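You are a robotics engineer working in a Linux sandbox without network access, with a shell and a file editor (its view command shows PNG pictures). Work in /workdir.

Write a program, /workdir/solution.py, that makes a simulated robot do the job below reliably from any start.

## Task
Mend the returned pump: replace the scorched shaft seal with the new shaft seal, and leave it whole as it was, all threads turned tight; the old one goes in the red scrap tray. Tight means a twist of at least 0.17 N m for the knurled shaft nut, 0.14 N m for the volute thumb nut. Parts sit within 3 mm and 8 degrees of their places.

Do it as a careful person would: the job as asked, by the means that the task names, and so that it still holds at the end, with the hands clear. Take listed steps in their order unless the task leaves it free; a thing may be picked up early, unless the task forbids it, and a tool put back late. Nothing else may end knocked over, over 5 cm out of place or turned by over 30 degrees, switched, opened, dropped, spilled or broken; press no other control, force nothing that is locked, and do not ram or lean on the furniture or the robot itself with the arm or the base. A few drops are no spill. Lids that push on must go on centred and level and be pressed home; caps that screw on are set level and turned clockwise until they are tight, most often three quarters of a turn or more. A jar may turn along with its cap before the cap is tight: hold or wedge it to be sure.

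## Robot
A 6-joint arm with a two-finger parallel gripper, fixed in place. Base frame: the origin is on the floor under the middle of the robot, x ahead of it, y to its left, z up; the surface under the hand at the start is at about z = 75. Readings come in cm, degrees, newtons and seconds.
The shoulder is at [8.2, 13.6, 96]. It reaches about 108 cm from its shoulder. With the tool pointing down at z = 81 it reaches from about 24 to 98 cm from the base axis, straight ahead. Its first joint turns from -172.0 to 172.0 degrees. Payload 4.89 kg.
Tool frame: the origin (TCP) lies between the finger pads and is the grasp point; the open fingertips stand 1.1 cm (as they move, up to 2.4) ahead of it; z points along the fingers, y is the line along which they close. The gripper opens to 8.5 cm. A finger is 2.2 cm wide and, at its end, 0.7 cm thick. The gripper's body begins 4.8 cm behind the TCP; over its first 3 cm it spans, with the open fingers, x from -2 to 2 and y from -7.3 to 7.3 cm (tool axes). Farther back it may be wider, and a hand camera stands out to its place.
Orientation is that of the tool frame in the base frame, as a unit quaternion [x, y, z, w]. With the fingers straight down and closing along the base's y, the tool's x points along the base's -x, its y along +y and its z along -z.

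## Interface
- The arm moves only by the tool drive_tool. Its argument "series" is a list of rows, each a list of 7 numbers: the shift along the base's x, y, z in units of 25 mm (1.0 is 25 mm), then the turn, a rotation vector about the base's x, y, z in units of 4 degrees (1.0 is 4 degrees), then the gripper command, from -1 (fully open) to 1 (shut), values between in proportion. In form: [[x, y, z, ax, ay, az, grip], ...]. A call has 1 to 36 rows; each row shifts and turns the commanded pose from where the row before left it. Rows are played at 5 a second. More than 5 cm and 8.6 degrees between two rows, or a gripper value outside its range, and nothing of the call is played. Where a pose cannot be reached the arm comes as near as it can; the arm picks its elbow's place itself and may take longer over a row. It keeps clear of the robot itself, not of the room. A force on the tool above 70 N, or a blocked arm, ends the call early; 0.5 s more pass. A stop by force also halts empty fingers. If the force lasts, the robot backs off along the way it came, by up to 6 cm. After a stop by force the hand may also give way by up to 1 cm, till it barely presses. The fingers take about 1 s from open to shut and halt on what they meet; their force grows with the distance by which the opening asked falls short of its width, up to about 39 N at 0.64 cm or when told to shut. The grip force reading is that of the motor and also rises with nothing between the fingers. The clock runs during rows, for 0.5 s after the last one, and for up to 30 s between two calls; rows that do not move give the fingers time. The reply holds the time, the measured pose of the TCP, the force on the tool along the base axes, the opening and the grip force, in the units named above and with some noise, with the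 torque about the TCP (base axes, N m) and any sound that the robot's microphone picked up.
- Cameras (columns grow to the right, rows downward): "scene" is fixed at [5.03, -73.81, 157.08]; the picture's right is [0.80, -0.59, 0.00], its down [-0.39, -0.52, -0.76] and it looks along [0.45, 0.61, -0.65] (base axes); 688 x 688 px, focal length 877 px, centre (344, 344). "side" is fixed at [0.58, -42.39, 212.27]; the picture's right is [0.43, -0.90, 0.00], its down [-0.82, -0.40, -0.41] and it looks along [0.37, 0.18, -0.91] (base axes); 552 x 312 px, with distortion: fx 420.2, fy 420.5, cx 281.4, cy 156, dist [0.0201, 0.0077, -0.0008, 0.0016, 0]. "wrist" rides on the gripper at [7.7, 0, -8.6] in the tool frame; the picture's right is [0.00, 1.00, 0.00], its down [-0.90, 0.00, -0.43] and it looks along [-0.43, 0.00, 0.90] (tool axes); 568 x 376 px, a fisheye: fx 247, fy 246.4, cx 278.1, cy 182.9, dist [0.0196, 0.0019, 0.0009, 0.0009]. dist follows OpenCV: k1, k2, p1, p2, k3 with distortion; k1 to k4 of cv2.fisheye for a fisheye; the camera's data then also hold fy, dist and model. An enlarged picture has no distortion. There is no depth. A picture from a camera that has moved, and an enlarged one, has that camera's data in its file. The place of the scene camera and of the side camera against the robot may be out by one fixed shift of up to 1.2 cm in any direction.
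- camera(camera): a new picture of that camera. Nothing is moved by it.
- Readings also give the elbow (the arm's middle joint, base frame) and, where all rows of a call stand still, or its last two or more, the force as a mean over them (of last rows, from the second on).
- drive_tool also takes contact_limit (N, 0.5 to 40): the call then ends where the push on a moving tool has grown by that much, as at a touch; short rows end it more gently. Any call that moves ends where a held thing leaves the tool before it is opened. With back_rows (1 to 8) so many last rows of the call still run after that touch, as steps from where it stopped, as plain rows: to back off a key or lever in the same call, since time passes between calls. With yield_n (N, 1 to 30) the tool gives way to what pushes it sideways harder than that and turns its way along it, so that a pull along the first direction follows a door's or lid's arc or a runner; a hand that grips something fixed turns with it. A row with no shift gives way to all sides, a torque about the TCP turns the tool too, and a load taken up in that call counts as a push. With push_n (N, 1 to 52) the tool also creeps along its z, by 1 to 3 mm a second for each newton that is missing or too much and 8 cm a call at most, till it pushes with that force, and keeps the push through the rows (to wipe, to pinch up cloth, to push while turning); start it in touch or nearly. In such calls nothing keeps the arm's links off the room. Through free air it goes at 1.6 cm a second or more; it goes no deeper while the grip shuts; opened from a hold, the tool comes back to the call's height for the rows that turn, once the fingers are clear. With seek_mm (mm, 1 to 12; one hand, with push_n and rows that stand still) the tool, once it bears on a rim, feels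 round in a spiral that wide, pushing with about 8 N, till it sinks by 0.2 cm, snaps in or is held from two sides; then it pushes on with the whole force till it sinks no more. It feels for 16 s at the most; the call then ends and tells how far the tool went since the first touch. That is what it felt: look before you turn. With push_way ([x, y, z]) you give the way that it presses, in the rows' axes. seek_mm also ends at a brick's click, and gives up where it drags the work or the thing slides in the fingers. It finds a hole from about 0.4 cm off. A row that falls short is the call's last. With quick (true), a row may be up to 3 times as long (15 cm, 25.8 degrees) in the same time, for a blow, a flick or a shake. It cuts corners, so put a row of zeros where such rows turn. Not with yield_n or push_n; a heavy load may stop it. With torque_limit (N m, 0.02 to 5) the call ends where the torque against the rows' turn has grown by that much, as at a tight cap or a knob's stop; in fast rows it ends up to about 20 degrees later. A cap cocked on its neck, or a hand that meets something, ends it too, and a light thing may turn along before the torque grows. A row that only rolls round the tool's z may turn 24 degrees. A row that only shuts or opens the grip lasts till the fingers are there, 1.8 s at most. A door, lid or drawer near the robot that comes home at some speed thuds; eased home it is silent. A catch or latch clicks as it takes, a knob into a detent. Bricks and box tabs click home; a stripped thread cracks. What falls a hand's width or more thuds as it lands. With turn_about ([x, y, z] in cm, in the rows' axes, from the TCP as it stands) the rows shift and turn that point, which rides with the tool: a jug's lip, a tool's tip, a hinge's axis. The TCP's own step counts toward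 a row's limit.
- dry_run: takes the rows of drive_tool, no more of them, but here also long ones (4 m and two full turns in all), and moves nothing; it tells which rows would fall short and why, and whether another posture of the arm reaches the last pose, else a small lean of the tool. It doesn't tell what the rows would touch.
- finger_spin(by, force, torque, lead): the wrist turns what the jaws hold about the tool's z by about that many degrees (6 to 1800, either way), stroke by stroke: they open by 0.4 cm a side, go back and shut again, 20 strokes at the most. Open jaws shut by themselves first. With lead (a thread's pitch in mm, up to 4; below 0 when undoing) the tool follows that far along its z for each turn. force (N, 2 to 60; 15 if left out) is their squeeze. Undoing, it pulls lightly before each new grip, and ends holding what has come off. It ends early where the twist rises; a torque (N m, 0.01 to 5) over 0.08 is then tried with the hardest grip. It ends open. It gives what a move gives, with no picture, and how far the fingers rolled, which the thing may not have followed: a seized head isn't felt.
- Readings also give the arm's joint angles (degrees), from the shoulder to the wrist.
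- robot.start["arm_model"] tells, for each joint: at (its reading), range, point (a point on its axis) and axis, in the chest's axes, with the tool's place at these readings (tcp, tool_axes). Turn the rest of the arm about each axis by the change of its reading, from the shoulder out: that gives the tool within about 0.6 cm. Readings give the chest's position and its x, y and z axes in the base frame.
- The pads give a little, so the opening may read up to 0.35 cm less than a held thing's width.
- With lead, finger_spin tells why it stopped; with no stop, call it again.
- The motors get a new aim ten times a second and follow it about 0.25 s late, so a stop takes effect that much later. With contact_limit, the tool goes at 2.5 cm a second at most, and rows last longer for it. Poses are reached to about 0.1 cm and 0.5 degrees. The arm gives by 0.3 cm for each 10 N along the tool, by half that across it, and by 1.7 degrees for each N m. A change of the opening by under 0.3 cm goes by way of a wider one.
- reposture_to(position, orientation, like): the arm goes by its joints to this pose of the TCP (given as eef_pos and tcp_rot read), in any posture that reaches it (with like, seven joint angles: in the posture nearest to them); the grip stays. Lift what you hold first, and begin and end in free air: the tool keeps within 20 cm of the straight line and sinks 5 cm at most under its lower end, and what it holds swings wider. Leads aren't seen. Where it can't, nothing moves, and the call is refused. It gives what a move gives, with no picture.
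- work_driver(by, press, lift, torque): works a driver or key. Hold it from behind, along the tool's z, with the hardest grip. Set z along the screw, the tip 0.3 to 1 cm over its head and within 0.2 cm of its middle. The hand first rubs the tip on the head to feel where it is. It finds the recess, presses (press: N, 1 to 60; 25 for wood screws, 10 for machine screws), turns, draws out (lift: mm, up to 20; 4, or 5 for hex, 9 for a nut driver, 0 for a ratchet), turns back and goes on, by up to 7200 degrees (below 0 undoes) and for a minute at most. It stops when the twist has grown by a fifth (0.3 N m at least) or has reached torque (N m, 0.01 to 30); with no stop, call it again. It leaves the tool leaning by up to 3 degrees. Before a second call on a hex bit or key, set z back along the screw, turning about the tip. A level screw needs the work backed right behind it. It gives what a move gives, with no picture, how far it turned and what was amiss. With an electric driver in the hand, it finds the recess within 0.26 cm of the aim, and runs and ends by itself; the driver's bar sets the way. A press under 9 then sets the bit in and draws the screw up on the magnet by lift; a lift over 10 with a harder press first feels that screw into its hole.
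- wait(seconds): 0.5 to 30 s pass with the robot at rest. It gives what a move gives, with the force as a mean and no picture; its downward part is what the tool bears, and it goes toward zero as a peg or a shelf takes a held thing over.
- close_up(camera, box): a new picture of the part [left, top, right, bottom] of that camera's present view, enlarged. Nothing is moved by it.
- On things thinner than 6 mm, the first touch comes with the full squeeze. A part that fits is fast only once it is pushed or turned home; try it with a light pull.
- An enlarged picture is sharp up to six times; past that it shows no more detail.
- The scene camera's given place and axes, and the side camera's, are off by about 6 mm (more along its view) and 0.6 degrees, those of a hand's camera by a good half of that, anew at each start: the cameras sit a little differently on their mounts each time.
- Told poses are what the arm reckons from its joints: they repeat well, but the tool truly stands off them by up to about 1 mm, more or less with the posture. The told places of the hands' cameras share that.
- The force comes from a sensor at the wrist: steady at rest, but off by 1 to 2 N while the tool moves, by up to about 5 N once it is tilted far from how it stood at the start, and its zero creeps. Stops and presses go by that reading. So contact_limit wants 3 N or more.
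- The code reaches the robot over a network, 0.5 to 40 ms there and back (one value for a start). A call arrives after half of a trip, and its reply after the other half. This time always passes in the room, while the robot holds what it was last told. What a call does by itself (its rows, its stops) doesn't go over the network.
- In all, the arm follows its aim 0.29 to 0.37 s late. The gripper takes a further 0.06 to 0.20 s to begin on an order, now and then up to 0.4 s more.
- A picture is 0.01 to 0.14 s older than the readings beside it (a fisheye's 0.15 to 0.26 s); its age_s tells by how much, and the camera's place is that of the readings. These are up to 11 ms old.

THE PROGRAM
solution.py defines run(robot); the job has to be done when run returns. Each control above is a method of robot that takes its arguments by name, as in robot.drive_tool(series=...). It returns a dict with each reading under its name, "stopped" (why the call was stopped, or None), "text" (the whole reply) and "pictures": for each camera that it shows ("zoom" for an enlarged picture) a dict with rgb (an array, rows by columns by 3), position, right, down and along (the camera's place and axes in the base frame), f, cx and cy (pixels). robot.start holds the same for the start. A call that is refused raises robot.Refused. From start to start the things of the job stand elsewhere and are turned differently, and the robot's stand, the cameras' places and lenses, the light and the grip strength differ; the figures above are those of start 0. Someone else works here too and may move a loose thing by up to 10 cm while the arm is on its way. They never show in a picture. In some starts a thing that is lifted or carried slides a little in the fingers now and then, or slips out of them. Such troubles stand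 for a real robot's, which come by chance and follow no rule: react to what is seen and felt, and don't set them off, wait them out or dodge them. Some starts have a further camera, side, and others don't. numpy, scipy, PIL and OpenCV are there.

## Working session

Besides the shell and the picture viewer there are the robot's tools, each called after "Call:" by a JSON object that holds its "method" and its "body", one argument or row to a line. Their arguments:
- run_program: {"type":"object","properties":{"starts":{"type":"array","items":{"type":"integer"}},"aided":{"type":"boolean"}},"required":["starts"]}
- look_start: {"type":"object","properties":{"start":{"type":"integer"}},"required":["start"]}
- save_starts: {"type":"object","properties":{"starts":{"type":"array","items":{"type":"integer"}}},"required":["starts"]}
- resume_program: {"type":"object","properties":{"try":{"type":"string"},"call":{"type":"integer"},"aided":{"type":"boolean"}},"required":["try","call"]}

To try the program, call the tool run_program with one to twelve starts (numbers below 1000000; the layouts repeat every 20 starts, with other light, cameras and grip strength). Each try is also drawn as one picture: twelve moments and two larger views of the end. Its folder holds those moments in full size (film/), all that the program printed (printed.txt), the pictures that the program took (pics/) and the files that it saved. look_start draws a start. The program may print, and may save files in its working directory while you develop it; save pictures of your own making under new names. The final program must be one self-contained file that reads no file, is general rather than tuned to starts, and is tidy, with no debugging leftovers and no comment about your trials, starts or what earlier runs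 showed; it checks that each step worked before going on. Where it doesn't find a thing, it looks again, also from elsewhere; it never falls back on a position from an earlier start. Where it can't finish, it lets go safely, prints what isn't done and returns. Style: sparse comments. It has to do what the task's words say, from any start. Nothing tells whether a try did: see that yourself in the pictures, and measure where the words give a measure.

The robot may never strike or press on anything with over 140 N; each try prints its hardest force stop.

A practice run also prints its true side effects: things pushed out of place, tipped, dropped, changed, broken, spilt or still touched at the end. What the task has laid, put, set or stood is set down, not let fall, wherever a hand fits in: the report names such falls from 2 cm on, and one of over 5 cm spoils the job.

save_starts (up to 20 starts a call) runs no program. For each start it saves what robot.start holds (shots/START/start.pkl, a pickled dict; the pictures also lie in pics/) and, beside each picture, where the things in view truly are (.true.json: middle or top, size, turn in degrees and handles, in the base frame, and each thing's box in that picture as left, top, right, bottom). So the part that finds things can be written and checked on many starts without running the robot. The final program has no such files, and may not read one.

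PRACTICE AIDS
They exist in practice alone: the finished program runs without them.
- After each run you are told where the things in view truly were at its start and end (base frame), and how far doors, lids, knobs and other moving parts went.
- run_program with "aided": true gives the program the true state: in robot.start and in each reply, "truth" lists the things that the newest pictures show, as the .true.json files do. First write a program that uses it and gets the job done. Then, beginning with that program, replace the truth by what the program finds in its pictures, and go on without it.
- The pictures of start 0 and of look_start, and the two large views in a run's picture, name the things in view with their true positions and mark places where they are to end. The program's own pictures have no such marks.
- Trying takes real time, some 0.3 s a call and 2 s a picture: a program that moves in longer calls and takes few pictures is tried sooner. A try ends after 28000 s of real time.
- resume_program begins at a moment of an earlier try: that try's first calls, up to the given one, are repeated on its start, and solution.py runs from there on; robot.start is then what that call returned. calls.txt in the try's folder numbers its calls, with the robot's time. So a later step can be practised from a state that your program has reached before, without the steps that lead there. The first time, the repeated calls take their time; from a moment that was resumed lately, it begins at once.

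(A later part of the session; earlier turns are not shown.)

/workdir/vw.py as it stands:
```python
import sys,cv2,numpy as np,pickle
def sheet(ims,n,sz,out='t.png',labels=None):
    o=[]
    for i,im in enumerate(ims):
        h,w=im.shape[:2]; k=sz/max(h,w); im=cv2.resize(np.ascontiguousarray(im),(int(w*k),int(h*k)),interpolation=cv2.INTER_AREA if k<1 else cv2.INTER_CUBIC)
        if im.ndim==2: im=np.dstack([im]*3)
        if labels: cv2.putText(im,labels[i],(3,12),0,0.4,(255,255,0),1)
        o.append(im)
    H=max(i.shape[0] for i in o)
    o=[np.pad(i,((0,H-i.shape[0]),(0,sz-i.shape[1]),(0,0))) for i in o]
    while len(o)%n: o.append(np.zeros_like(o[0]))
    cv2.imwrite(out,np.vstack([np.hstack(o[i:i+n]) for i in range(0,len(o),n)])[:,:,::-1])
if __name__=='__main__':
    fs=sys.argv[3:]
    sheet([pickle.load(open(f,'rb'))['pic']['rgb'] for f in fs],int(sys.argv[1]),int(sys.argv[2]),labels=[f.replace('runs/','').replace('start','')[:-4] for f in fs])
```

```bash
cd /workdir && cat p4.py; cat mk.sh dev/tail.py dev/ed.py rec.sh lg.sh mv.sh
```

```text
class Mechanic(Workplace):
    def room_for(self, part, grip):
        place = part.pose.compose(grip.tool)
        position, axes = place.origin, place.axes
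        hover = position - part.kind.standoff * axes[:, 2]
        if not (self.allows(position, axes) and self.allows(hover, axes)):
            return -np.inf
        way = (position, position + 4 * UP, (position + hover) / 2, hover, hover + 5 * UP, hover + 11 * UP)
        return self.clearance([(p, axes) for p in way], hand_points(grip.width + PLAY), self.obstacles(part))

    def choose_grip(self, part, tried):
        """The first grip with enough room round the hand, or else the least cramped."""
        best, most = None, -0.9
        for bias in (0, 0.6, -0.6):
            for grip in grips(part.kind, part.pose, self.footing(part)[2], self.yaw, bias):
                if all(np.abs(part.pose.axes @ grip.tool.axes - axes).max() > 0.2 for axes in tried):
                    room = self.room_for(part, grip)
                    if room > 0.5:
                        return grip
                    if room > most + 0.05:
                        best, most = grip, room
        if best is None:
            raise Stuck(f"the {part.name} lies where the hand can't get at it")
        return best

    def close_on(self, part, pose, width):
        arm = self.arm
        arm.drive(arm.still(1.0, 2))
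        if not -0.5 < arm.reply["grip_width"] - width < 0.3:
            arm.open(width + PLAY)
            return False
        part.pose, part.fitted = None, False
        self.held, arm.held_width = part, arm.reply["grip_width"]
        self.in_hand = pose.relative_to(arm.pose)
        self.look_in_hand(resting=True)
        return True

    def let_go(self):
        arm, part, self.held = self.arm, self.held, None
        if part:
            part.last_seen = arm.position
            arm.open(min(max(part.kind.opening, arm.reply["grip_width"] + PLAY), 8.5))
        arm.move(arm.position - (part.kind.standoff if part else 4.4) * arm.axes[:, 2], step=2, rest=1)

    def stayed(self, part):
        """Takes a closer look at a loose part and tells whether it lies as was thought."""
        before, part.last_seen = part.pose, self.footing(part)
        now = part.pose = self.examine(part, part.last_seen)
        if not now or now.axes[:, 2] @ before.axes[:, 2] < 0.985:
            return False
        if part.kind is not VOLUTE:
            now.axes = turn(np.degrees(np.cross(before.axes[:, 2], now.axes[:, 2]))) @ before.axes
        return apart(now.origin, before.origin) < 0.6 and now.axes[:, 0] @ before.axes[:, 0] > 0.98

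    def pick(self, part):
        """Takes hold of a loose part and gives the grip used."""
        arm, tried = self.arm, []
        for _ in range(8):
            if not part.pose:
                self.locate(part)
            grip = self.choose_grip(part, tried)
            place = part.pose.compose(grip.tool)
            arm.open(grip.width + PLAY)
            if not self.travel(place.carry(-part.kind.standoff * UP), place.axes):
                tried.append(place.axes)
            elif self.stayed(part):
                place = part.pose.compose(grip.tool)
                arm.move(place.carry((1.4 - part.kind.standoff) * UP), place.axes)
                if not arm.feel(place.carry(-0.7 * UP), step=0.5):
                    arm.settle(place.carry(-0.7 * UP), place.axes)
                    arm.feel(place.origin)
                if np.linalg.norm(arm.position - place.origin) > 0.35:
                    tried.append(place.axes)
                elif self.close_on(part, part.pose, grip.width):
                    return grip
                arm.move(place.carry(-part.kind.standoff * UP), step=2, rest=1)
        raise Stuck(f"the {part.name} could not be picked up")

    def fetch(self, part):
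        """Ends holding the part fit for work, after standing it up if it has tumbled."""
        self.locate(part)
        for _ in range(8):
            grip = self.pick(part)
            if grip.gain == 2:
                return
            self.park(grip.release)
        raise Stuck(f"the {part.name} could not be stood upright")

    def resting_place(self, spot, axes):
        """The TCP at which the held part, or else a fingertip, is down at the spot."""
        part = (self.in_hand.carry(self.held.kind.points) @ axes[2]).min()
        hand = (hand_points(round(self.arm.held_width, 1)) @ axes[2]).min() - 0.1
        return at_height(spot - axes @ self.held.middle(self.in_hand), self.floor(spot)[2] - min(part, hand))

    def level_axes(self):
        """Tool axes that hold the part upright, and the volute turned as it sits on the pump."""
        axes = tool(self.yaw)
        if self.held.kind is VOLUTE:
            axes = tool(2 * self.yaw - 180 - bearing(axes @ self.in_hand.axes[:, 0]))
        swing = np.degrees(np.cross(axes @ self.in_hand.axes[:, 2], UP))
        return turn(swing) @ axes if 2.5 < np.linalg.norm(swing) < 35 else axes

    def yaws_of(self, axes):
        """The axes turned all the way round, those nearest to the present ones first."""
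        turned = [turn(yaw * UP) @ axes for yaw in range(0, 360, 15)]
        return sorted(turned, key=lambda a: -a[:, 1] @ self.arm.axes[:, 1])

    def free_spot(self, release, avoid):
        """A bare spot for the held part, with room to take it again, and the tool axes."""
        part, kind = self.held, self.held.kind
        points, blocks = self.carried_points(), self.obstacles()
        choices = [self.level_axes()] if release is None else self.yaws_of(release)

        def laid(spot, axes):
            return replace(part, pose=Pose(self.resting_place(spot, axes), axes).compose(self.in_hand))

        spots = [self.pump.carry(np.array([back, side, 0.0])) for back in range(-8, 9, 2) for side in range(-44, 57, 2)]
        spots.sort(key=lambda spot: apart(spot, self.pump.carry(np.array(part.berth))))
        pose = laid(spots[0], choices[0]).pose
        sequels = [] if lean(pose.axes) < kind.rights + 5 else list(itertools.islice(
            (grip for grip in grips(kind, pose, self.floor(spots[0])[2], self.yaw) if grip.gain), 12))
        others = [(other.middle(other.pose), other.kind.size + 4.5) for other in self.parts if other.pose]
        others += [(spot, 4.5) for spot in avoid] + [(self.tray.origin, 11)]
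        for spot in spots:
            margin = max(around(margins, plan.pixel(spot), 0) for plan, margins in self.bare)
            if margin < kind.size + 3 or any(apart(spot, other) < kind.size + gap for other, gap in others):
                continue
            for axes in choices:
                position = self.resting_place(spot, axes)
                way = [position + rise * UP for rise in (0, 5, 11)] + [position - kind.standoff * axes[:, 2]]
                if not all(self.allows(p, a) for p, a in ((position, axes), (way[-1], axes), (way[1], tool(self.yaw)))):
                    continue
                if self.clearance([(p, axes) for p in way], points, blocks) > 2.5:
                    if not sequels or any(self.room_for(laid(spot, axes), grip) > 1.5 for grip in sequels):
                        return spot, axes
        raise Stuck(f"there is no free spot for the {part.name}")

    def set_down(self, spot, axes):
        """Lowers the held part until it is felt to stand; tells whether it did."""
        arm, part, tilted = self.arm, self.held, lean(axes) < 165
        if not self.travel(self.resting_place(spot, axes) + 1.5 * UP, axes):
            return False
        if not tilted:
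            self.look_in_hand()
        position = self.resting_place(spot, axes)
        arm.feel(position - 0.8 * UP, limit=4, step=0.25)
        if arm.position[2] > position[2] + 0.7:
            arm.move(position + 4 * UP)
            return False
        part.pose = self.held_pose()
        self.let_go()
        spot = self.footing(part)
        if tilted:
            self.travel(at_height(spot, self.bench + part.kind.size + 9), tool(self.yaw))
        part.last_seen, part.pose = spot, self.examine(part, spot, 1.5 + tilted * part.kind.size / 3)
        return True

    def park(self, release=None):
        blocked = []
        while len(blocked) < 4:
            spot, axes = self.free_spot(release, blocked)
            if self.set_down(spot, axes):
                return
            blocked.append(spot)
        raise Stuck(f"the {self.held.name} could not be set down")

    def reach_for(self, part, rise):
        """Lowers the open jaws around a part on its post."""
        arm, kind = self.arm, part.kind
        position, axes = self.seat(part, rise + kind.over).origin, tool(self.yaw)
        arm.open(kind.opening)
        self.go(position + (2.5 + kind.lift / 3) * UP, axes)
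        arm.feel(position + 0.6 * UP, step=0.5)
        arm.settle(position + 0.6 * UP, axes)
        arm.feel(position)

    def regrip(self, part, rise, roll):
        """Opens, turns the wrist to a roll and grips the nut again; gives the twist read while open."""
        arm, position = self.arm, self.seat(part, rise + part.kind.over).origin
        arm.open(part.kind.opening)
        arm.drive(arm.rolling(arm.roll - roll, arm.grip))
        if np.linalg.norm(arm.position - position) > 0.06 or arm.axes[2, 2] > -0.99995:
            arm.move(position, tool(bearing(arm.axes[:, 0])))
        zero = arm.reply["torque"][2]
        arm.drive(arm.still(1.0))
        return zero

    def unscrew(self, part, rise):
        arm, kind = self.arm, part.kind
        for _ in range(16):
            self.regrip(part, rise, STROKE)
            arm.drive(arm.rolling(2 * STROKE, 1.0))
            rise = min(rise + kind.pitch * STROKE / 180, 6.2 * kind.pitch)
            if rise > 5.4 * kind.pitch:
                if not arm.move(arm.position + 0.6 * UP, step=0.2, contact_limit=5):
                    return
        raise Stuck(f"the {part.name} doesn't come undone")

    def take_off(self, part, pose):
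        arm, kind = self.arm, part.kind
        rise = pose.origin[2] - self.seat(part).origin[2]
        rise *= rise > 0.35
        pose = self.seat(part, rise)
        self.reach_for(part, rise)
        if kind.pitch:
            self.unscrew(part, rise)
            pose = upright(arm.position - kind.over * UP)
        if not self.close_on(part, pose, kind.width):
            self.let_go()
            return
        clear = at_height(arm.position, self.seat(part, kind.lift + kind.over + 0.5).origin[2])
        if arm.move(clear, step=0.5, contact_limit=15) and arm.move(clear, step=0.3, contact_limit=20):
            self.let_go()

    def obtain(self, part):
        for _ in range(3):
            pose = None if part.pose or self.held else self.on_post(part)
            if pose:
                self.take_off(part, pose)
            elif not self.held:
                self.fetch(part)
            if self.held:
                return
        raise Stuck(f"the {part.name} doesn't come off")

    def held_rise(self):
        return self.held_pose().origin[2] - self.seat(self.held).origin[2]

    def insert(self, part):
        """Lowers the held part over its post; tells whether it went down."""
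        arm, kind = self.arm, part.kind
        allowed = 1.05 if kind.pitch else 0.25

        def pose_at(rise):
            axes = self.level_axes()
            return self.seat(part, rise).origin - axes @ self.in_hand.origin, axes

        self.go(*pose_at(kind.lift + 0.5))
        self.look_in_hand()
        arm.move(*pose_at(kind.lift))
        arm.settle(*pose_at(kind.lift))
        for _ in range(3):
            arm.feel(at_height(arm.position, pose_at(-0.5)[0][2]))
            if self.held_rise() < allowed:
                return True
            arm.drive(arm.still(count=3), push_n=5, seek_mm=3)
            if self.held_rise() < allowed:
                return True
        arm.move(at_height(arm.position, pose_at(kind.lift + 0.5)[0][2]), step=0.5, contact_limit=15)
        return False

    def run_down(self, part):
        """Screws the held nut on, but stops short of its seat."""
        arm, rise, left = self.arm, self.held_rise(), 5.3 * 360
        while True:
            stroke = min(STROKE - arm.roll, left)
            left -= stroke
            if arm.drive(arm.rolling(-stroke, 1.0), torque_limit=0.12) or left <= 0:
                return
            rise = max(rise - part.kind.pitch * stroke / 360, 0)
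            self.regrip(part, rise, -STROKE)

    def tighten(self, part):
        """Turns a nut by up to a third of a turn, reading the twist at rest; tells whether it is tight."""
        arm, tight = self.arm, False
        self.reach_for(part, 0)
        zero, twists = self.regrip(part, 0, -60), [0.0]
        while not tight and len(twists) < 40 and arm.roll < 60:
            arm.drive(arm.rolling(-12 if max(twists[-3:]) < 0.1 else -4, 1.0) + arm.still(count=2))
            twists.append(arm.reply["torque"][2] - zero)
            surplus = np.array(twists) - part.kind.tight
            tight = np.sum(surplus > 0.09) >= 2 or np.sum(surplus > 0.04) >= 9
        arm.open(part.kind.opening)
        self.let_go()
        return tight

    def sits(self, part, slack):
        pose = self.on_post(part)
        return pose is not None and pose.origin[2] < self.seat(part, slack).origin[2]

    def try_to_remove(self, part):
        self.obtain(part)
        self.park()
        return part.pose is not None

    def try_to_scrap(self, part):
        arm = self.arm
        self.obtain(part)
        for view in itertools.chain([None], self.lookouts(self.tray.origin)):
            if view is None:
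                self.travel(at_height(self.tray.origin, self.bench + PUMP_TOP + 6), tool(self.yaw))
            tray = spot_tray(view or arm.camera(), self.pump.origin)
            if tray:
                self.tray = tray
                break
        else:
            raise Stuck("the scrap tray was not found")
        points, blocks = self.carried_points(), self.obstacles()
        choices = [(self.resting_place(tray.origin, axes), axes) for axes in self.yaws_of(arm.axes)]
        _, axes = max((c for c in choices if arm.reaches(*c)),
                      key=lambda c: min(self.clearance([c], points, blocks), 1.2))
        self.travel(self.resting_place(tray.origin, axes) + 9 * UP, axes)
        tray = spot_tray(arm.camera(), self.pump.origin)
        if tray and apart(tray.origin, self.tray.origin) > 2:
            self.tray = tray
            return False
        if not self.set_down(self.tray.origin, axes):
            return False
        self.travel(at_height(self.tray.origin, self.bench + PUMP_TOP + 5), tool(self.yaw))
        self.tray = spot_tray(arm.camera(), self.pump.origin) or self.tray
        self.locate(part)
        return self.in_tray(part.middle(part.pose), 0.5)

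    def try_to_fit(self, part):
        self.obtain(part)
        if not self.insert(part):
            self.park()
            return False
        if part.kind.pitch:
            self.run_down(part)
        self.let_go()
        part.fitted = True
        return self.sits(part, 0.45)

    def try_to_tighten(self, *nuts):
        """Works the nuts in turn: one thumb nut tightened alone would cock the volute."""
        streak, needed = 0, 2 * len(nuts) - 1
        for nut in nuts * 8:
            streak = streak + 1 if self.tighten(nut) else 0
            if streak == needed:
                break
        amiss = [nut for nut in nuts if not self.sits(nut, 0.3)]
        for nut in amiss:
            self.persist(self.try_to_fit, nut)
        return streak == needed and not amiss

    def persist(self, action, *parts):
        for _ in range(8):
            try:
                if action(*parts):
                    return
            except Dropped:
                self.let_go()
                self.arm.robot.wait(seconds=2)
        raise Stuck(f"the {parts[0].name} didn't end as it should")

    def prepare(self):
        self.find_pump()
        self.survey()
        self.locate(self.new_seal)

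    def steps(self):
        def each(wording, action, *parts):
            return [(wording.format(part.name), action, part) for part in parts]

        return [*each("take off the {}", self.try_to_remove, *self.thumb_nuts, self.volute, self.shaft_nut,
                      self.impeller),
                *each("put the {} in the scrap tray", self.try_to_scrap, self.old_seal),
                *each("fit the {}", self.try_to_fit, self.new_seal, self.impeller, self.shaft_nut),
                *each("tighten the {}", self.try_to_tighten, self.shaft_nut),
                *each("fit the {}", self.try_to_fit, self.volute, *self.thumb_nuts),
                ("tighten the thumb nuts", self.try_to_tighten, *self.thumb_nuts)]

    def withdraw(self):
        arm = self.arm
        if self.held:
            try:
                self.park()
            except (Stuck, Dropped):
                pass
            self.let_go()
        arm.open(max(arm.reply["grip_width"], 4.5))
        arm.move(at_height(arm.position, max(arm.position[2], BENCH + 36)))


def run(robot):
    mechanic = Mechanic(robot)
    steps = mechanic.steps()
    try:
        mechanic.prepare()
        while steps:
            mechanic.persist(*steps[0][1:])
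            steps.pop(0)
        print("Done: the pump has its new seal and all three nuts are tight.")
    except (Stuck, robot.Refused) as reason:
        print(f"Stopped: {reason}. Not done: {'; '.join(step[0] for step in steps)}.")
    mechanic.withdraw()
#!/bin/bash
cd /workdir; cat p0.py p1.py p2.py p3.py p4.py > clean.py; cat clean.py "$@" > solution.py; python3 -m py_compile solution.py && wc -l solution.py


# ---- dev harness ----
import pickle, traceback, os
_log = open('log.txt', 'w')
def L(*a):
    print(*a, file=_log, flush=True)
np.set_printoptions(precision=2, suppress=True, linewidth=200)
def _f(x):
    if isinstance(x, Pose): return f'P({x.origin} z={x.axes[:,2]} yaw={bearing(x.axes[:,0]):.1f} fit={x.fit:.2f})'
    if isinstance(x, Part): return x.name
    if isinstance(x, Kind): return f'K{x.width}'
    if isinstance(x, (list, tuple)): return '[' + ' '.join(_f(y) for y in x[:4]) + ']'
    if isinstance(x, np.ndarray) and x.shape == (3, 3): return f'R({bearing(x[:,0]):.0f},{np.degrees(np.arcsin(x[2,0])):.0f})'
    if isinstance(x, View): return 'view'
    if isinstance(x, Grip): return f'G(gain{x.gain} w{x.width} ang{180-lean(x.tool.axes):.0f} o{x.tool.origin} rel{_f(x.release)})'
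    return str(x)[:60]
_depth = [0]
def _trace(cls, name, after=None):
    fn = getattr(cls, name)
    def w(self, *a, **k):
        _depth[0] += 1
        try:
            r = fn(self, *a, **k)
        except Exception as e:
            L('  ' * _depth[0] + f'{name} {_f(a)} RAISED {type(e).__name__} {e}'); raise
        finally:
            _depth[0] -= 1
        arm = getattr(self, 'arm', self)
        L('  ' * _depth[0] + f'[{arm.reply["time_s"]:.0f} c{Spy.calls} p{Spy.pics}] {name} {_f(a)} -> {_f(r)} {after(self) if after else ""}')
        return r
    setattr(cls, name, w)
for n in 'find_pump on_post examine locate choose_grip close_on pick fetch free_spot set_down unscrew take_off run_down try_to_tighten try_to_remove try_to_scrap try_to_fit stayed'.split():
    _trace(Mechanic, n)
_trace(Mechanic, 'look_in_hand', lambda s: _f(s.in_hand) + Spy.truth_in_hand(s))
_trace(Mechanic, 'tighten', lambda s: 'Tz ' + ' '.join(f'{t*100:.0f}' for t in Spy.take()))
_trace(Mechanic, 'insert', lambda s: f'rise {s.held_rise():.2f}')
_trace(Mechanic, 'measure_pump', lambda s: f'{s.arm.correction} {_f(s.pump)}')
_trace(Mechanic, 'survey', lambda s: f'{_f(s.tray)} {_f(s.leaflet)}')
class Spy:
    calls = 0; pics = 0; truth = []; hook = None
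    def __init__(s, r):
        s.r = r; s.start = r.start; s.Refused = r.Refused
    @staticmethod
    def truth_in_hand(m):
        c = [t for t in Spy.truth if 'centre' in t and 'tray' not in t['name']]
        if not c: return ''
        t = min(c, key=lambda t: np.linalg.norm(t['centre'] - m.held.middle(m.held_pose())))
        return f' TRUE d={(t["centre"] - m.held.middle(m.held_pose())) @ m.arm.axes} tilt={t["tilt"]}'
    twists = []
    @staticmethod
    def take():
        t, Spy.twists = Spy.twists, []
        return t
    def __getattr__(s, n):
        fn = getattr(s.r, n)
        def w(**k):
            if Spy.hook: Spy.hook(s, n, k)
            r = fn(**k); Spy.calls += 1
            if n in ('camera', 'close_up'):
                Spy.pics += 1; Spy.truth = r.get('truth', [])
            extra = [l[:110] for l in r['text'].split('\n') if not l.startswith(('time_s', 'eef_pos', 'tcp_rot', 'wrist_force', 'torque:', 'grip_', 'joint', 'elbow', 'chest', 'mean f', 'stops so'))]
            if n == 'drive_tool':
                if len(k['series']) == 3 and k['series'][0][5] and not k['series'][1][5]: Spy.twists.append(r['torque'][2])
                o = {a: b for a, b in k.items() if a != 'series'}
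                print(f"c{Spy.calls} t={r['time_s']} n={len(k['series'])} {o} p={r['eef_pos']} q7={r['joint angles'][6]} F={r['wrist_force']} Tz={r['torque'][2]} w={r['grip_width']} {extra}", file=_moves, flush=True)
                if any('heard' in e or 'left the' in e or 'short' in e or 'block' in e for e in extra): L('   !!', Spy.calls, r['time_s'], r['eef_pos'], extra)
            return r
        return w
_moves = open('moves.txt', 'w')
_run = run
def run(robot):
    try:
        m=Arm(robot).mount; L('LEVER', (m.origin @ m.axes).round(3).tolist()); _run(Spy(robot))
        for t in Spy.truth:
            if 'volute' in t['name'] or 'nut' in t['name']: L('END', t['name'], t['tilt'], t['foot_top_z'])
    except Exception:
        L(traceback.format_exc()); print(traceback.format_exc()[-600:])
def sub(f,a,b,n=1):
    s=open(f).read(); assert s.count(a)>=1,(f,a); assert n==0 or s.count(a)==n,(f,a,s.count(a)); open(f,'w').write(s.replace(a,b))
def cut(f,a,b,new):
    s=open(f).read(); i=s.index(a); j=s.index(b,i) if b else len(s); open(f,'w').write(s[:i]+new+s[j:])
#!/bin/bash
# recovery-focused log
grep "!!\|choose_grip\|stayed\|locate\|RAISED\|tighten \[\|END\|set_down.*False\|insert.*False\|try_to.*False" $1/log.txt | sed 's/  */ /g' | cut -c1-${2:-190}
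#!/bin/bash
# condensed log of a run
grep -v "best_pose\| examine \| locate \|choose_grip\|close_on\| pick \| fetch \|free_spot\| take_off \| unscrew \|set_down\|look_in_hand\|try_to.*True\|run_down" $1/log.txt | sed 's/z=\[ *-\?0\. *-\?0\. *1\. *\]//; s/  */ /g' | cut -c1-${2:-170}
#!/bin/bash
awk -F'[c ]' -v a=$2 -v b=$3 '$2>=a && $2<=b' $1/moves.txt | cut -c1-170 | sed 's/the commanded pose is now.*//; s/\[\]$//; s/: the torque.*//; s/t=[0-9.]* //; s/{} //'
```

```bash
cd /workdir && cat p1.py
```

```text
def unit(v):
    return v / np.linalg.norm(v, axis=-1, keepdims=True)


def turn(vector):
    return Rotation.from_rotvec(vector, degrees=True).as_matrix()


def heading(degrees):
    return np.array([np.cos(np.radians(degrees)), np.sin(np.radians(degrees)), 0.0])


def circle(count):
    return np.array([heading(a) for a in np.arange(count) * 360 / count])


def lattice(low, high, spacing):
    """Points on the faces of a box."""
    spans = [np.linspace(a, b, int(np.ceil((b - a) / spacing)) + 1) for a, b in zip(low, high)]
    points = np.array(list(itertools.product(*spans)))
    return points[((points == low) | (points == high)).any(1)]


def lean(axes):
    """The angle of the z axis from straight up."""
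    return np.degrees(np.arccos(np.clip(axes[2, 2], -1, 1)))


def bearing(v):
    return np.degrees(np.arctan2(v[1], v[0]))


def wrap(degrees):
    return (degrees + 180) % 360 - 180


def at_height(point, z):
    return np.array([point[0], point[1], z])


def apart(a, b):
    return np.linalg.norm((a - b)[..., :2], axis=-1)


class View:
    """A picture and the place of its camera, corrected by a shift and a turn."""

    def __init__(self, picture, correction=np.zeros(6)):
        self.picture = picture
        self.rgb = np.ascontiguousarray(picture["rgb"])
        told = np.array([picture[k] for k in ("right", "down", "along")], float).T
        self.eye = picture["position"] + told @ correction[:3]
        self.axes = told @ turn(correction[3:])

    def project(self, points):
        p = self.picture
        x, y, z = np.moveaxis((points - self.eye) @ self.axes, -1, 0)
        r = np.hypot(x, y) + 1e-9
        angle = np.arctan2(r, z)
        if p.get("model") == "fisheye":
            radius = angle * np.polyval([*p["dist"][::-1], 1], angle ** 2)
            radius = np.where(angle < 1.1, radius, 99)
        else:
            radius = np.tan(np.minimum(angle, 1.4))
            if "dist" in p:
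                radius = radius * np.polyval([*p["dist"][1::-1], 1], radius ** 2)
        return np.stack([p["f"] * radius * x / r + p["cx"],
                         p.get("fy", p["f"]) * radius * y / r + p["cy"]], -1)

    def shows(self, points):
        pixel = self.project(points)
        return np.all((pixel > 1) & (pixel < np.array(self.rgb.shape[1::-1]) - 2), -1)


class Plan:
    """A view redrawn to scale on a level plane: columns along x, rows along y."""

    def __init__(self, view, centre, half, step):
        self.view, self.step, self.z = view, step, centre[2]
        ticks = np.arange(2 * round(half / step) + 1) * step
        self.corner = centre[:2] - ticks[-1] / 2
        x, y = np.meshgrid(self.corner[0] + ticks, self.corner[1] + ticks)
        self.points = np.stack([x, y, np.full_like(x, self.z)], -1)
        self.seen = view.shows(self.points)
        shrink = step * view.picture["f"] / np.linalg.norm(centre - view.eye)
        source = cv2.GaussianBlur(view.rgb, (0, 0), max(0.45 * shrink, 0.3))
        self.rgb = cv2.remap(source, view.project(self.points).astype(np.float32), None,
                             cv2.INTER_LINEAR, borderMode=cv2.BORDER_REPLICATE)

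    def pixel(self, points):
        ray = points - self.view.eye
        flat = self.view.eye[:2] + ray[..., :2] * (self.z - self.view.eye[2]) / ray[..., 2:]
        return (flat - self.corner) / self.step

    def grain(self):
        """Edge direction at each pixel as a doubled angle, of length 0 to 1."""
        smooth = cv2.GaussianBlur(self.rgb.astype(np.float32), (0, 0), 1.0)
        gx, gy = (cv2.Sobel(smooth, -1, *d, scale=1 / 8) for d in ((1, 0), (0, 1)))
        power = (gx * gx + gy * gy).sum(-1) + 40
        field = ((gx + 1j * gy) ** 2).sum(-1) / power
        return field * self.seen


@dataclass
class Pose:
    """The middle of a part's top face, and its axes as columns."""
    origin: np.ndarray
    axes: np.ndarray
    fit: float = 0.0  # share of the outline found in a picture
    support: float = 0.0  # grows with the length of outline found, falls with that missed

    def carry(self, local):
        return self.origin + local @ self.axes.T

    def compose(self, local):
        return Pose(self.carry(local.origin), self.axes @ local.axes)

    def relative_to(self, frame):
        return Pose((self.origin - frame.origin) @ frame.axes, frame.axes.T @ self.axes, self.fit)

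    def moved(self, change):
        return Pose(self.origin + change[:3], turn(change[3:]) @ self.axes)


def upright(origin, yaw=0.0):
    return Pose(np.array(origin, float), turn(yaw * UP))


def outline(tubes, pose, eye):
    """Visible edge points of a stack of tubes, and their tangents, in the part's frame."""
    eye = (eye - pose.origin) @ pose.axes
    rings = Counter((r, offset, z) for radius, bore, top, foot, offset in tubes
                    for r in (radius, bore) for z in (top, foot) if r)
    ring = circle(40)
    points = [[0, offset, z] + r * ring for (r, offset, z), count in rings.items() if count == 1]
    tangents = [np.cross(UP, ring)] * len(points)
    for radius, _, top, foot, offset in tubes:
        middle = np.array([0, offset, 0])
        if apart(eye, middle) > radius:
            spread = np.degrees(np.arccos(radius / apart(eye, middle)))
            levels = np.arange(foot + 0.08, top, 0.16)[:, None] * UP
            for side in (-spread, spread):
                points.append(middle + radius * heading(bearing(eye - middle) + side) + levels)
                tangents.append(np.tile(UP, (len(levels), 1)))
    points, tangents = np.vstack(points), np.vstack(tangents)
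    rays = points[:, None] + unit(eye - points)[:, None] * np.geomspace(0.04, 9, 30)[:, None]
    hidden = np.zeros(len(points), bool)
    for radius, bore, top, foot, offset in tubes:
        r, z = np.hypot(rays[..., 0], rays[..., 1] - offset), rays[..., 2]
        hidden |= ((r < radius - 0.005) & (r > bore + 0.005) & (z < top) & (z > foot)).any(1)
    return points[~hidden], tangents[~hidden]


def drawn(plan, pose, points, tangents):
    pixels = plan.pixel(pose.carry(points))
    along = unit(plan.pixel(pose.carry(points + 0.01 * tangents)) - pixels)
    return pixels, along[:, ::-1] * [-1, 1]


def match(plan, tubes, guesses, reach):
    """Slides each guess over the plan and returns them all at their best places, best first."""
    span = int(reach / plan.step)
    field = np.pad(plan.grain(), span + 1)
    found = []
    for guess in guesses:
        pixels, normals = drawn(plan, guess, *outline(tubes, guess, plan.view.eye))
        score = np.zeros((2 * span + 1, 2 * span + 1), np.float32)
        for (u, v), (nx, ny) in zip(np.rint(pixels).astype(int) + 1, normals):
            if 0 <= min(u, v) and max(u, v) <= len(plan.rgb):
                patch = field[v:v + 2 * span + 1, u:u + 2 * span + 1]
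                score += patch.real * (nx * nx - ny * ny) + patch.imag * 2 * nx * ny
        v, u = np.unravel_index(score.argmax(), score.shape)
        shift = np.array([u - span, v - span, 0]) * plan.step
        found.append(Pose(guess.origin + shift, guess.axes, score.max() / len(pixels)))
    return sorted(found, key=lambda pose: -pose.fit)


def refine(plan, tubes, start, slack):
    """Pulls the outline onto the edges; slack is how far each of six pose values may stray."""
    image = cv2.GaussianBlur(plan.rgb.astype(np.float32), (0, 0), 0.8)
    offsets = np.arange(-12, 12.1, 0.5)
    slack, change = np.array(slack, float), np.zeros(6)
    for width in (4.0, 2.5, 1.6, 1.2):
        pose = start.moved(change * slack)
        points, tangents = outline(tubes, pose, plan.view.eye)
        pixels, normals = drawn(plan, pose, points, tangents)
        probes = (pixels[:, None] + normals[:, None] * offsets[:, None]).astype(np.float32)
        slope = np.linalg.norm(np.gradient(cv2.remap(image, probes, None, cv2.INTER_LINEAR), axis=1), axis=2)
        peaks = slope * (slope >= np.roll(slope, 1, 1)) * (slope >= np.roll(slope, -1, 1))
        best = np.clip((peaks / (1 + (offsets / width) ** 2) ** 2).argmax(1), 1, len(offsets) - 2)
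        a, b, c = (slope[np.arange(len(best)), best + k] for k in (-1, 0, 1))
        gap = offsets[best] + np.clip(0.25 * (c - a) / (2 * b - a - c + 1e-6), -0.25, 0.25)
        edges, weight = pixels + normals * gap[:, None], b / (b + 6)

        def misfit(values):
            moved = plan.pixel(start.moved(values * slack).carry(points))
            return np.r_[weight * ((moved - edges) * normals).sum(1), 0.3 * values]

        change = least_squares(misfit, change, loss="cauchy", f_scale=0.25 * width, max_nfev=12).x
    pose = start.moved(change * slack)
    pixels, normals = drawn(plan, pose, points, tangents)
    field = plan.grain()
    u, v = np.clip(np.rint(pixels).astype(int), 0, len(field) - 1).T
    agree = (field[v, u] * (normals[:, 0] - 1j * normals[:, 1]) ** 2).real
    close = np.abs(((pixels - edges) * normals).sum(1)) < 2
    pose.fit = float(np.mean(close * np.clip(agree, 0, 1)))
    pose.support = (pose.fit - 0.25) * np.sqrt(len(points))
    return pose


def channels(plan, blur=0.8):
    red, green, blue = np.moveaxis(cv2.GaussianBlur(plan.rgb.astype(np.float32), (0, 0), blur), -1, 0)
    return red, green, blue, (red - blue) / (red + blue + 20)


def golden(plan):
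    red, green, _, warmth = channels(plan)
    return (warmth > 0.16) & (green > 0.62 * red)


def around(image, pixel, half):
    return float(cv2.getRectSubPix(image, (2 * half + 1,) * 2, tuple(map(float, pixel))).mean())


def bare_bench(plan):
    warmth = channels(plan)[3]
    bluish = warmth[plan.seen & (warmth < -0.2)]
    return plan.seen & (warmth < (0.42 * np.median(bluish) if bluish.size else -1))


def blobs(plan, mask, least, most):
    """Middles of the mask's patches that have an area between the bounds."""
    _, _, stats, middles = cv2.connectedComponentsWithStats((mask & plan.seen).astype(np.uint8))
    areas = stats[1:, cv2.CC_STAT_AREA] * plan.step ** 2
    return [at_height(plan.corner + m * plan.step, plan.z)
            for m, area in zip(middles[1:], areas) if least < area < most]


def largest_patch(plan, mask, least):
    contours, _ = cv2.findContours((mask & plan.seen).astype(np.uint8), cv2.RETR_EXTERNAL,
                                   cv2.CHAIN_APPROX_SIMPLE)
    contour = max(contours, key=cv2.contourArea, default=None)
    if contour is None or cv2.contourArea(contour) * plan.step ** 2 < least:
        return None
    return (plan.corner + contour * plan.step).astype(np.float32)


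def resting(kind, floor, axes):
    """The pose with these axes in which the part touches the floor, its middle over the given point."""
    return Pose(at_height(floor + kind.height / 2 * axes[:, 2], floor[2] - (kind.points @ axes[2]).min()), axes)


def tipped(yaw, tilt):
    return turn(yaw * UP) @ turn([0, tilt, 0])


def close_plan(view, kind, point, reach, coarse=1):
    step = 0.02 if kind.size < 2 else 0.03 if kind.size < 4 else 0.05
    return Plan(view, point, kind.size + reach + 1.5, coarse * step)


def settled_pose(plan, kind, floor, reach):
    """The best of the poses in which the part stands on an end or, if small, lies on its side."""
    ways = [(yaw, 0) for yaw in range(0, 180, 3)] if kind is VOLUTE else [(0, 0), (0, 180)]
    if kind.size < 2:
        ways += [(yaw, 90) for yaw in range(0, 360, 10)]
    guesses = match(plan, kind.tubes, [resting(kind, floor, tipped(*way)) for way in ways], reach)
    guesses = guesses[:3] + [guess for guess in guesses[3:] if lean(guess.axes) % 180 < 1 and kind is not VOLUTE]
    return max((refine(plan, kind.tubes, guess, [0.3, 0.3, 0, 0, 0, 3 * (kind is VOLUTE or lean(guess.axes) % 180 > 1)])
                for guess in guesses), key=lambda pose: pose.support)


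def tumbled_pose(plan, rough, kind, floor, reach):
    """The best pose at any lean: first the round core, then the turn about its axis."""
    core, free = [tube for tube in kind.tubes if not tube[4]], [0.3, 0.3, 0.1 * kind.size, 4, 4, 4]
    guesses = [resting(kind, floor, tipped(yaw, tilt)) for tilt in range(15, 181, 15)
               for yaw in np.linspace(0, 360, int(24 * np.sin(np.radians(tilt))) + 1, endpoint=False)]
    poses = [refine(rough, core, guess, free) for guess in match(rough, core, guesses, reach)[:10]]
    poses = [refine(plan, core, pose, free) for pose in sorted(poses, key=lambda p: -p.support)[:3]]
    if kind is VOLUTE:
        spun = [match(rough, kind.tubes, [Pose(pose.origin, pose.axes @ turn(a * UP)) for a in range(0, 180, 4)], 0.15)
                for pose in poses]
        poses = [refine(plan, kind.tubes, guesses[0], free) for guesses in spun]
    return max(poses, key=lambda pose: pose.support)


def outlet_behind(plan, pose):
    """The volute's pose with x away from the yellow outlet; an unseen outlet is on the far side."""
    ends = pose.carry(np.array([[-5.6, 0, -4.3], [5.6, 0, -4.3]]))
    yellow = golden(plan).astype(np.float32)
    front, rear = (around(yellow, plan.pixel(end), 24) + 0.003 * np.linalg.norm(end - plan.view.eye) for end in ends)
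    return replace(pose, axes=pose.axes @ turn(180 * UP)) if rear > front else pose


def coloured_like(plan, kind, pose):
    mask = np.zeros(plan.seen.shape, np.uint8)
    cv2.fillConvexPoly(mask, cv2.convexHull(plan.pixel(pose.carry(kind.points)).astype(np.int32)), 1)
    return mask.any() and (golden(plan)[mask > 0].mean() > 0.15) == kind.golden


def best_pose(view, kind, floor, reach):
    """The likeliest pose of a loose part near a point of the floor."""
    centre = floor + 0.7 * kind.height * UP
    plan = close_plan(view, kind, centre, reach)
    pose = settled_pose(plan, kind, floor, reach)
    if pose.fit < 0.5:
        other = tumbled_pose(plan, close_plan(view, kind, centre, reach, 2.4), kind, floor, reach)
        if other.fit > 0.4 and other.support > pose.support + 0.5:
            pose = other
    pose.fit *= coloured_like(plan, kind, pose)
    return outlet_behind(plan, pose) if kind is VOLUTE else pose


def spot_pumps(view, centre, half):
    """Poses at which two brass nuts flank a dark cap with a yellow outlet, likeliest first."""
    plan = Plan(view, centre, half, 0.2)
    green = channels(plan)[1]
    spots = blobs(plan, golden(plan), 1.2, 16)
    found = []
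    for a, b in itertools.permutations(spots, 2):
        if abs(apart(a, b) - 2 * STUD) < 1.3:
            pose = upright((a + b) / 2, bearing(a - b) - 90)
            cap, outlet = plan.pixel(pose.carry(np.array([[0, 0, 0.8], [-5.9, 0, -3.0]])))
            miss = min(np.linalg.norm(plan.pixel(s) - outlet) for s in spots) * plan.step
            shine = [around(green, pixel, 4) / 255 for pixel in (outlet, cap, plan.pixel(a), plan.pixel(b))]
            pose.fit = 1 - (miss + abs(apart(a, b) - 2 * STUD)) / 3 + shine[0] - shine[1] - max(shine[2:])
            found.append(pose)
    return sorted((p for p in found if p.fit > -0.1), key=lambda pose: -pose.fit)


def spot_tray(view, centre):
    plan = Plan(view, centre + 3 * UP, 45, 0.2)
    red, green, blue, warmth = channels(plan)
    patch = largest_patch(plan, (warmth > 0.25) & (green < 0.55 * red), 60)
    if patch is None:
        return None
    middle, size, angle = cv2.minAreaRect(patch)
    if np.abs(np.sort(size) - [10.7, 13.7]).max() > 2.2:
        return None
    return upright(at_height(middle, centre[2]), angle + (90 if size[1] > size[0] else 0))


def spot_leaflet(view, centre, back):
    """The middle of the leaflet's foot, with x pointing behind it."""
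    plan = Plan(view, centre, 60, 0.25)
    bench = bare_bench(plan)
    beyond = (plan.points - centre) @ back > -8
    pale = plan.rgb.min(-1) > max(100, 0.65 * np.percentile(plan.rgb.min(-1)[plan.seen], 98))
    patch = largest_patch(plan, pale & beyond & ~bench, 250)
    if patch is None:
        return None
    corners = cv2.approxPolyDP(cv2.convexHull(patch), 1.0, True)[:, 0]
    feet = [(a, b) for a, b in zip(corners, np.roll(corners, -1, 0))
            if abs(unit(b - a) @ back[:2]) < 0.6 and apart(a, b) > 20]
    if not feet:
        return None
    a, b = sorted(min(feet, key=lambda ends: sum(ends) @ back[:2]),
                  key=lambda end: end @ np.cross(UP, back)[:2])
    return upright(at_height((a + b) / 2, centre[2]), bearing(b - a) - 90) if apart(a, b) > 36 else None


def calibrate(sightings, nuts, doubt):
    """The camera correction and the two nut tops that explain the sightings; doubt is that of their height."""
    def places(values):
        return [nut + [*values[6 + 2 * k:8 + 2 * k], values[10]] for k, nut in enumerate(nuts)]

    def misfit(values):
        tops = places(values)
        errors = [(View(picture, values[:6]).project(tops[k]) - pixel) * 900 / picture["f"]
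                  for picture, k, pixel in sightings]
        return np.r_[np.concatenate(errors), (apart(*tops) - 2 * STUD) / 0.01, values[:6] / 0.3, values[10] / doubt]

    values = least_squares(misfit, np.zeros(11), loss="soft_l1", f_scale=2).x
    return values[:6], places(values)
```

```bash
cd /workdir && cat dev/lib.py; ls runs | tail -15; ls runs/021_start112 runs/021_start112/film; cat runs/021_start112/printed.txt | head -30
```

```text
import sys,glob,json,re,cv2,numpy as np
sys.path.insert(0,'/workdir')
from clean import *
from vw import sheet
np.set_printoptions(precision=2, suppress=True, linewidth=200)
def corr(run):
    l=[l for l in open(f'/workdir/runs/{run}/log.txt') if 'measure_pump' in l][-1]
    return np.array([float(x) for x in re.search(r'True \[(.*?)\]',l)[1].split()])
_c={}
def tcp_at(run,p):
    if run not in _c:
        mv={}
        for l in open(f'/workdir/runs/{run}/moves.txt'):
            m=re.match(r'c(\d+) .*? p=(\[.*?\])',l); mv[int(m[1])]=np.array(eval(m[2]))
        calls=[int(l.split()[0]) for l in open(f'/workdir/runs/{run}/calls.txt') if 'camera' in l or 'close_up' in l]
        _c[run]=(mv,calls)
    mv,calls=_c[run]
    return mv[max(c for c in mv if c<calls[p-1])]
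def view(run,p):
    fs=sorted((f for f in glob.glob(f'/workdir/runs/{run}/pics/*.png') if '/000_' not in f),key=lambda f:int(f.split('/')[-1].split('_')[0]))
    d=json.load(open(fs[p-1][:-3]+'json')); d={k:(np.array(v) if isinstance(v,list) else v) for k,v in d.items()}
    d['rgb']=cv2.imread(fs[p-1])[:,:,::-1]
    d0=json.load(open(f'/workdir/runs/{run}/pics/000_wrist.json'))
    s=open(f'/workdir/runs/{run}/log.txt').readline()
    told=np.array([d[k] for k in('right','down','along')]).T
    if s.startswith('LEVER'): lever=np.array(eval(s[6:]))
    else:
        import pickle; st=pickle.load(open(f'/workdir/shots/{int(run.split("start")[1])%20}/start.pkl','rb'))
        lever=np.array([0,-3.225,-11.084])
        if run.endswith('start3') and not run.startswith('013'): lever=(np.array(d0['position'])-st['eef_pos'])@np.array([d0[k] for k in('right','down','along')]).T
    d['position']=tcp_at(run,p)+told@lever
    return View(d,corr(run))
def overlay(plan,tubes,poses,scale=1):
    im=cv2.resize(plan.rgb,None,fx=scale,fy=scale).copy()
    for pose,col in zip(poses,[(255,0,0),(0,255,0),(255,0,255)]):
        px,_=drawn(plan,pose,*outline(tubes,pose,plan.view.eye))
        for u,v in px*scale: cv2.circle(im,(int(round(u)),int(round(v))),1,col,-1)
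    return im
import pickle,types
def parse_pose(s):
    m=re.search(r'P\(\[(.*?)\] z=\[(.*?)\] yaw=(\S+)',s); o,z=(np.array([float(x) for x in g.split()]) for g in m.groups()[:2]); z=unit(z)
    h=heading(float(m[3])); x=unit(h-UP*(h@z)/z[2]) if abs(z[2])>0.05 else unit(np.cross(np.cross(UP,z),z))
    return Pose(o,np.column_stack([x,np.cross(z,x),z]))
def mechanic(run,upto=None):
    st=pickle.load(open(f'/workdir/shots/{int(run.split("start")[1])%20}/start.pkl','rb'))
    m=Mechanic(types.SimpleNamespace(start=st))
    for l in open(f'/workdir/runs/{run}/log.txt'):
        c=re.search(r' c(\d+) p',l)
        if upto and c and int(c[1])>upto: break
        if '] measure_pump' in l and 'True' in l: m.pump=parse_pose(l)
        if '] survey' in l:
            ps=re.findall(r'P\(.*?\)',l); m.tray=parse_pose(ps[0]); m.leaflet=parse_pose(ps[1]) if len(ps)>1 else None
        for p in m.parts:
            if f'] examine [{p.name}' in l and '-> P' in l: p.pose=parse_pose(l.split('->')[1])
            if f'] close_on [{p.name}' in l and 'True' in l: p.pose=None
    return m
020_start3
020_start7
020_start8
021_start101
021_start102
021_start104
021_start105
021_start109
021_start110
021_start111
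021_start112
021_start113
021_start114
021_start115
021_start7
runs/021_start112:
calls.txt
film
film.png
log.txt
moves.txt
pics
printed.txt
solution.py

runs/021_start112/film:
00_0s.png
01_51s.png
02_85s.png
03_145s.png
04_231s.png
05_321s.png
06_494s.png
07_649s.png
08_798s.png
09_989s.png
10_1162s.png
11_1419s.png
Done: the pump has its new seal and all three nuts are tight.
```

```bash
cd /workdir && ./mv.sh runs/021_start112 545 580; grep -n " c5[4-8][0-9] " runs/021_start112/log.txt | sed 's/  */ /g' | cut -c1-220; grep "survey\|measure_pump" runs/021_start112/log.txt
```

```text
c545 n=1 p=[54.58, -34.76, 80.67] q7=-3.5 F=[-1.1, -0.1, 0.3] Tz=0.0 w=3.4 
c546 n=5 {'contact_limit': 5} p=[54.56, -34.73, 78.58] q7=-3.5 F=[-0.7, -0.2, -0.7] Tz=0.0 w=3.4 
c547 n=3 {'contact_limit': 5} p=[54.6, -34.81, 77.81] q7=-3.6 F=[-0.3, -0.2, -0.4] Tz=0.0 w=3.4 
c548 n=2 p=[54.6, -34.81, 77.82] q7=-3.6 F=[-0.7, 0.0, -0.1] Tz=0.0 w=2.11 
c550 n=27 p=[54.44, -34.79, 102.03] q7=-3.6 F=[-1.6, -0.8, -0.8] Tz=0.0 w=0.0 ['heard: thud', 'stopped in row 12: the held thing left the tool; the commanded p
c551 n=1 p=[54.49, -34.74, 102.03] q7=-3.6 F=[-0.2, -0.6, -0.9] Tz=-0.01 w=3.4 
c552 n=4 p=[54.51, -34.74, 106.27] q7=-3.6 F=[-0.9, -0.5, -0.6] Tz=-0.02 w=3.4 
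c554 n=1 p=[54.51, -34.74, 106.25] q7=-3.6 F=[-0.9, -0.7, -1.1] Tz=-0.02 w=3.4 
c555 n=16 p=[31.38, -63.47, 102.19] q7=-34.4 F=[-1.1, -0.5, -0.2] Tz=0.02 w=3.4 
c557 n=8 p=[31.38, -63.43, 102.12] q7=-74.1 F=[-1.6, 0.0, -0.2] Tz=0.0 w=3.4 
c559 n=17 p=[57.38, -37.56, 113.0] q7=-3.2 F=[-0.6, -0.3, -0.6] Tz=0.01 w=3.4 
c562 n=1 p=[57.38, -37.56, 113.01] q7=-3.2 F=[-0.2, -0.3, -0.2] Tz=0.0 w=3.4 
c563 n=36 p=[61.76, -21.05, 79.29] q7=-157.6 F=[0.6, 0.1, -3.3] Tz=-0.02 w=3.4 
c565 n=1 p=[62.35, -21.97, 78.75] q7=-158.5 F=[0.1, 1.1, -2.8] Tz=-0.02 w=3.4 
c566 n=5 {'contact_limit': 5} p=[63.2, -23.59, 77.57] q7=-159.6 F=[0.6, 0.8, -3.2] Tz=-0.07 w=3.4 
c567 n=3 {'contact_limit': 5} p=[62.98, -23.32, 78.47] q7=-159.5 F=[0.6, 0.9, -3.5] Tz=-0.1 w=3.4 ['the forearm leant on something, up to 93 N', 'hardest press of
c568 n=16 {'contact_limit': 3} p=[63.02, -23.56, 78.57] q7=-159.6 F=[0.6, 0.8, -3.5] Tz=-0.08 w=3.4 ['the forearm leant on something, up to 77 N', 'hardest press 
c569 n=3 p=[61.72, -20.92, 79.34] q7=-157.9 F=[0.1, 0.4, -2.9] Tz=-0.01 w=3.4 ['hardest press of base, trunk or arm so far: 92 N']
c570 n=1 p=[61.72, -20.93, 79.35] q7=-157.9 F=[0.5, 0.5, -3.2] Tz=-0.04 w=3.4 ['hardest press of base, trunk or arm so far: 92 N']
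c571 n=6 p=[62.87, -20.42, 79.36] q7=-139.2 F=[0.4, 0.7, -2.7] Tz=-0.01 w=3.4 ['hardest press of base, trunk or arm so far: 92 N']
c573 n=1 p=[63.24, -21.62, 78.72] q7=-140.9 F=[0.9, 0.4, -3.2] Tz=-0.08 w=3.4 ['hardest press of base, trunk or arm so far: 92 N']
c574 n=5 {'contact_limit': 5} p=[63.77, -23.42, 77.59] q7=-142.8 F=[0.3, 1.4, -3.0] Tz=-0.03 w=3.4 ['hardest press of base, trunk or arm so far: 92 N']
c575 n=3 {'contact_limit': 5} p=[63.89, -23.93, 77.32] q7=-143.3 F=[0.6, 0.6, -2.5] Tz=-0.03 w=3.4 ['hardest press of base, trunk or arm so far: 92 N']
c576 n=2 p=[63.9, -23.93, 77.31] q7=-143.5 F=[0.1, 0.5, -2.9] Tz=0.0 w=2.11 ['hardest press of base, trunk or arm so far: 92 N']
c578 n=22 p=[54.96, -36.26, 79.13] q7=-160.9 F=[-1.7, -0.7, 0.2] Tz=-0.16 w=2.11 ['hardest press of base, trunk or arm so far: 92 N']
c579 n=10 {'contact_limit': 4} p=[54.91, -36.31, 77.57] q7=-160.9 F=[-1.3, -1.1, 1.3] Tz=-0.16 w=2.11 ['hardest press of base, trunk or arm so far: 92 N', 'stoppe
c580 n=8 {'contact_limit': 3} p=[54.91, -36.3, 77.57] q7=-160.9 F=[-1.3, -0.7, 0.8] Tz=-0.14 w=2.11 ['hardest press of base, trunk or arm so far: 92 N', 'stopped 
202: [900 c541 p97] examine [left thumb nut [ 54.54 -34.75 74.95]] -> P([ 54.57 -34.79 76.65] z=[0. 0. 1.] yaw=0.0 fit=0.65) 
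203: [900 c541 p97] locate [left thumb nut] -> None 
204: [900 c541 p97] choose_grip [left thumb nut []] -> G(gain2 w2.2 ang0 o[-0. -0. 1.2] relR(0,0)) 
205: [908 c544 p98] examine [left thumb nut [ 54.57 -34.79 74.95]] -> P([ 54.58 -34.76 76.65] z=[0. 0. 1.] yaw=0.0 fit=0.71) 
206: [908 c544 p98] stayed [left thumb nut] -> True 
207: [917 c549 p99] look_in_hand [] -> None P([ 0.08 -0.01 1.17] z=[ 0. -0. -1.] yaw=135.1 fit=0.72) TRUE d=[-0.07 0.02 -0.1 ] tilt=0
208: [917 c549 p99] close_on [left thumb nut P([ 54.58 -34.76 76.65] z=[0. 0. 1.] yaw=0.0 fit=0.71) 2.2] -> True 
209: [917 c549 p99] pick [left thumb nut] -> G(gain2 w2.2 ang0 o[-0. -0. 1.2] relR(0,0)) 
210: [917 c549 p99] fetch [left thumb nut] -> None 
214: [932 c558 p101] on_post [left thumb nut] -> None 
215: [936 c561 p103] examine [left thumb nut [ 64.19 -25.49 74.95] 1.371] -> P([ 64.36 -25.48 74.95] z=[ 0. 0. -1.] yaw=180.0 fit=0.61) 
216: [936 c561 p103] locate [left thumb nut] -> None 
217: [936 c561 p103] choose_grip [left thumb nut []] -> G(gain1 w2.2 ang120 o[ 0.72 1.25 -2.3 ] relR(0,-30)) 
218: [948 c564 p104] examine [left thumb nut [ 64.36 -25.48 74.95]] -> P([ 64.25 -25.38 74.95] z=[ 0. 0. -1.] yaw=180.0 fit=0.63) 
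219: [948 c564 p104] stayed [left thumb nut] -> True 
222: [962 c569 p104] choose_grip [left thumb nut [R(-60,60)]] -> G(gain1 w2.2 ang120 o[ 0.37 1.4 -2.3 ] relR(0,-30)) 
223: [964 c572 p105] examine [left thumb nut [ 64.25 -25.38 74.95]] -> P([ 64.26 -25.38 74.95] z=[ 0. 0. -1.] yaw=180.0 fit=0.62) 
224: [964 c572 p105] stayed [left thumb nut] -> True 
225: [973 c577 p106] look_in_hand [] -> None P([-1.31 -0.01 2.47] z=[-0.87 -0.01 0.5 ] yaw=97.9 fit=0.61) TRUE d=[ 0.1 -0.01 -0.02] tilt=180
226: [973 c577 p106] close_on [left thumb nut P([ 64.26 -25.38 74.95] z=[ 0. 0. -1.] yaw=180.0 fit=0.62) 2.2] -> True 
227: [973 c577 p106] pick [left thumb nut] -> G(gain1 w2.2 ang120 o[ 0.37 1.4 -2.3 ] relR(0,-30)) 
228: [973 c577 p106] free_spot [R(0,-30) []] -> [[ 54.51 -34.76 74.95] R(-75,-30)] 
229: [989 c584 p107] examine [left thumb nut [ 54.52 -34.83 74.95] 1.8533333333333333] -> P([ 54.35 -34.03 76.01] z=[-0.22 0.97 0. ] yaw=102.9 fit=0.61) 
230: [989 c584 p107] set_down [[ 54.51 -34.76 74.95] R(-75,-30)] -> True 
231: [989 c584 p107] choose_grip [left thumb nut []] -> G(gain1 w2.2 ang38 o[-1.52 0. 0.88] relR(0,-38)) 
232: [1000 c587 p108] examine [left thumb nut [ 54.54 -34.86 74.95]] -> P([ 54.34 -33.97 76.01] z=[-0.27 0.96 0. ] yaw=105.5 fit=0.64) 
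233: [1000 c587 p108] stayed [left thumb nut] -> True 
  [33 c24 p13] measure_pump [] -> True [ 0.38 -0.24  0.41 -0.22  0.27 -0.35] P([ 27.54 -67.21  74.95] z=[0. 0. 1.] yaw=-45.2 fit=0.00)
[40 c29 p15] survey [] -> None P([ 18.24 -87.61  74.95] z=[0. 0. 1.] yaw=45.0 fit=0.00) P([ 55.17 -60.83  74.95] z=[0. 0. 1.] yaw=-49.3 fit=0.00)
```

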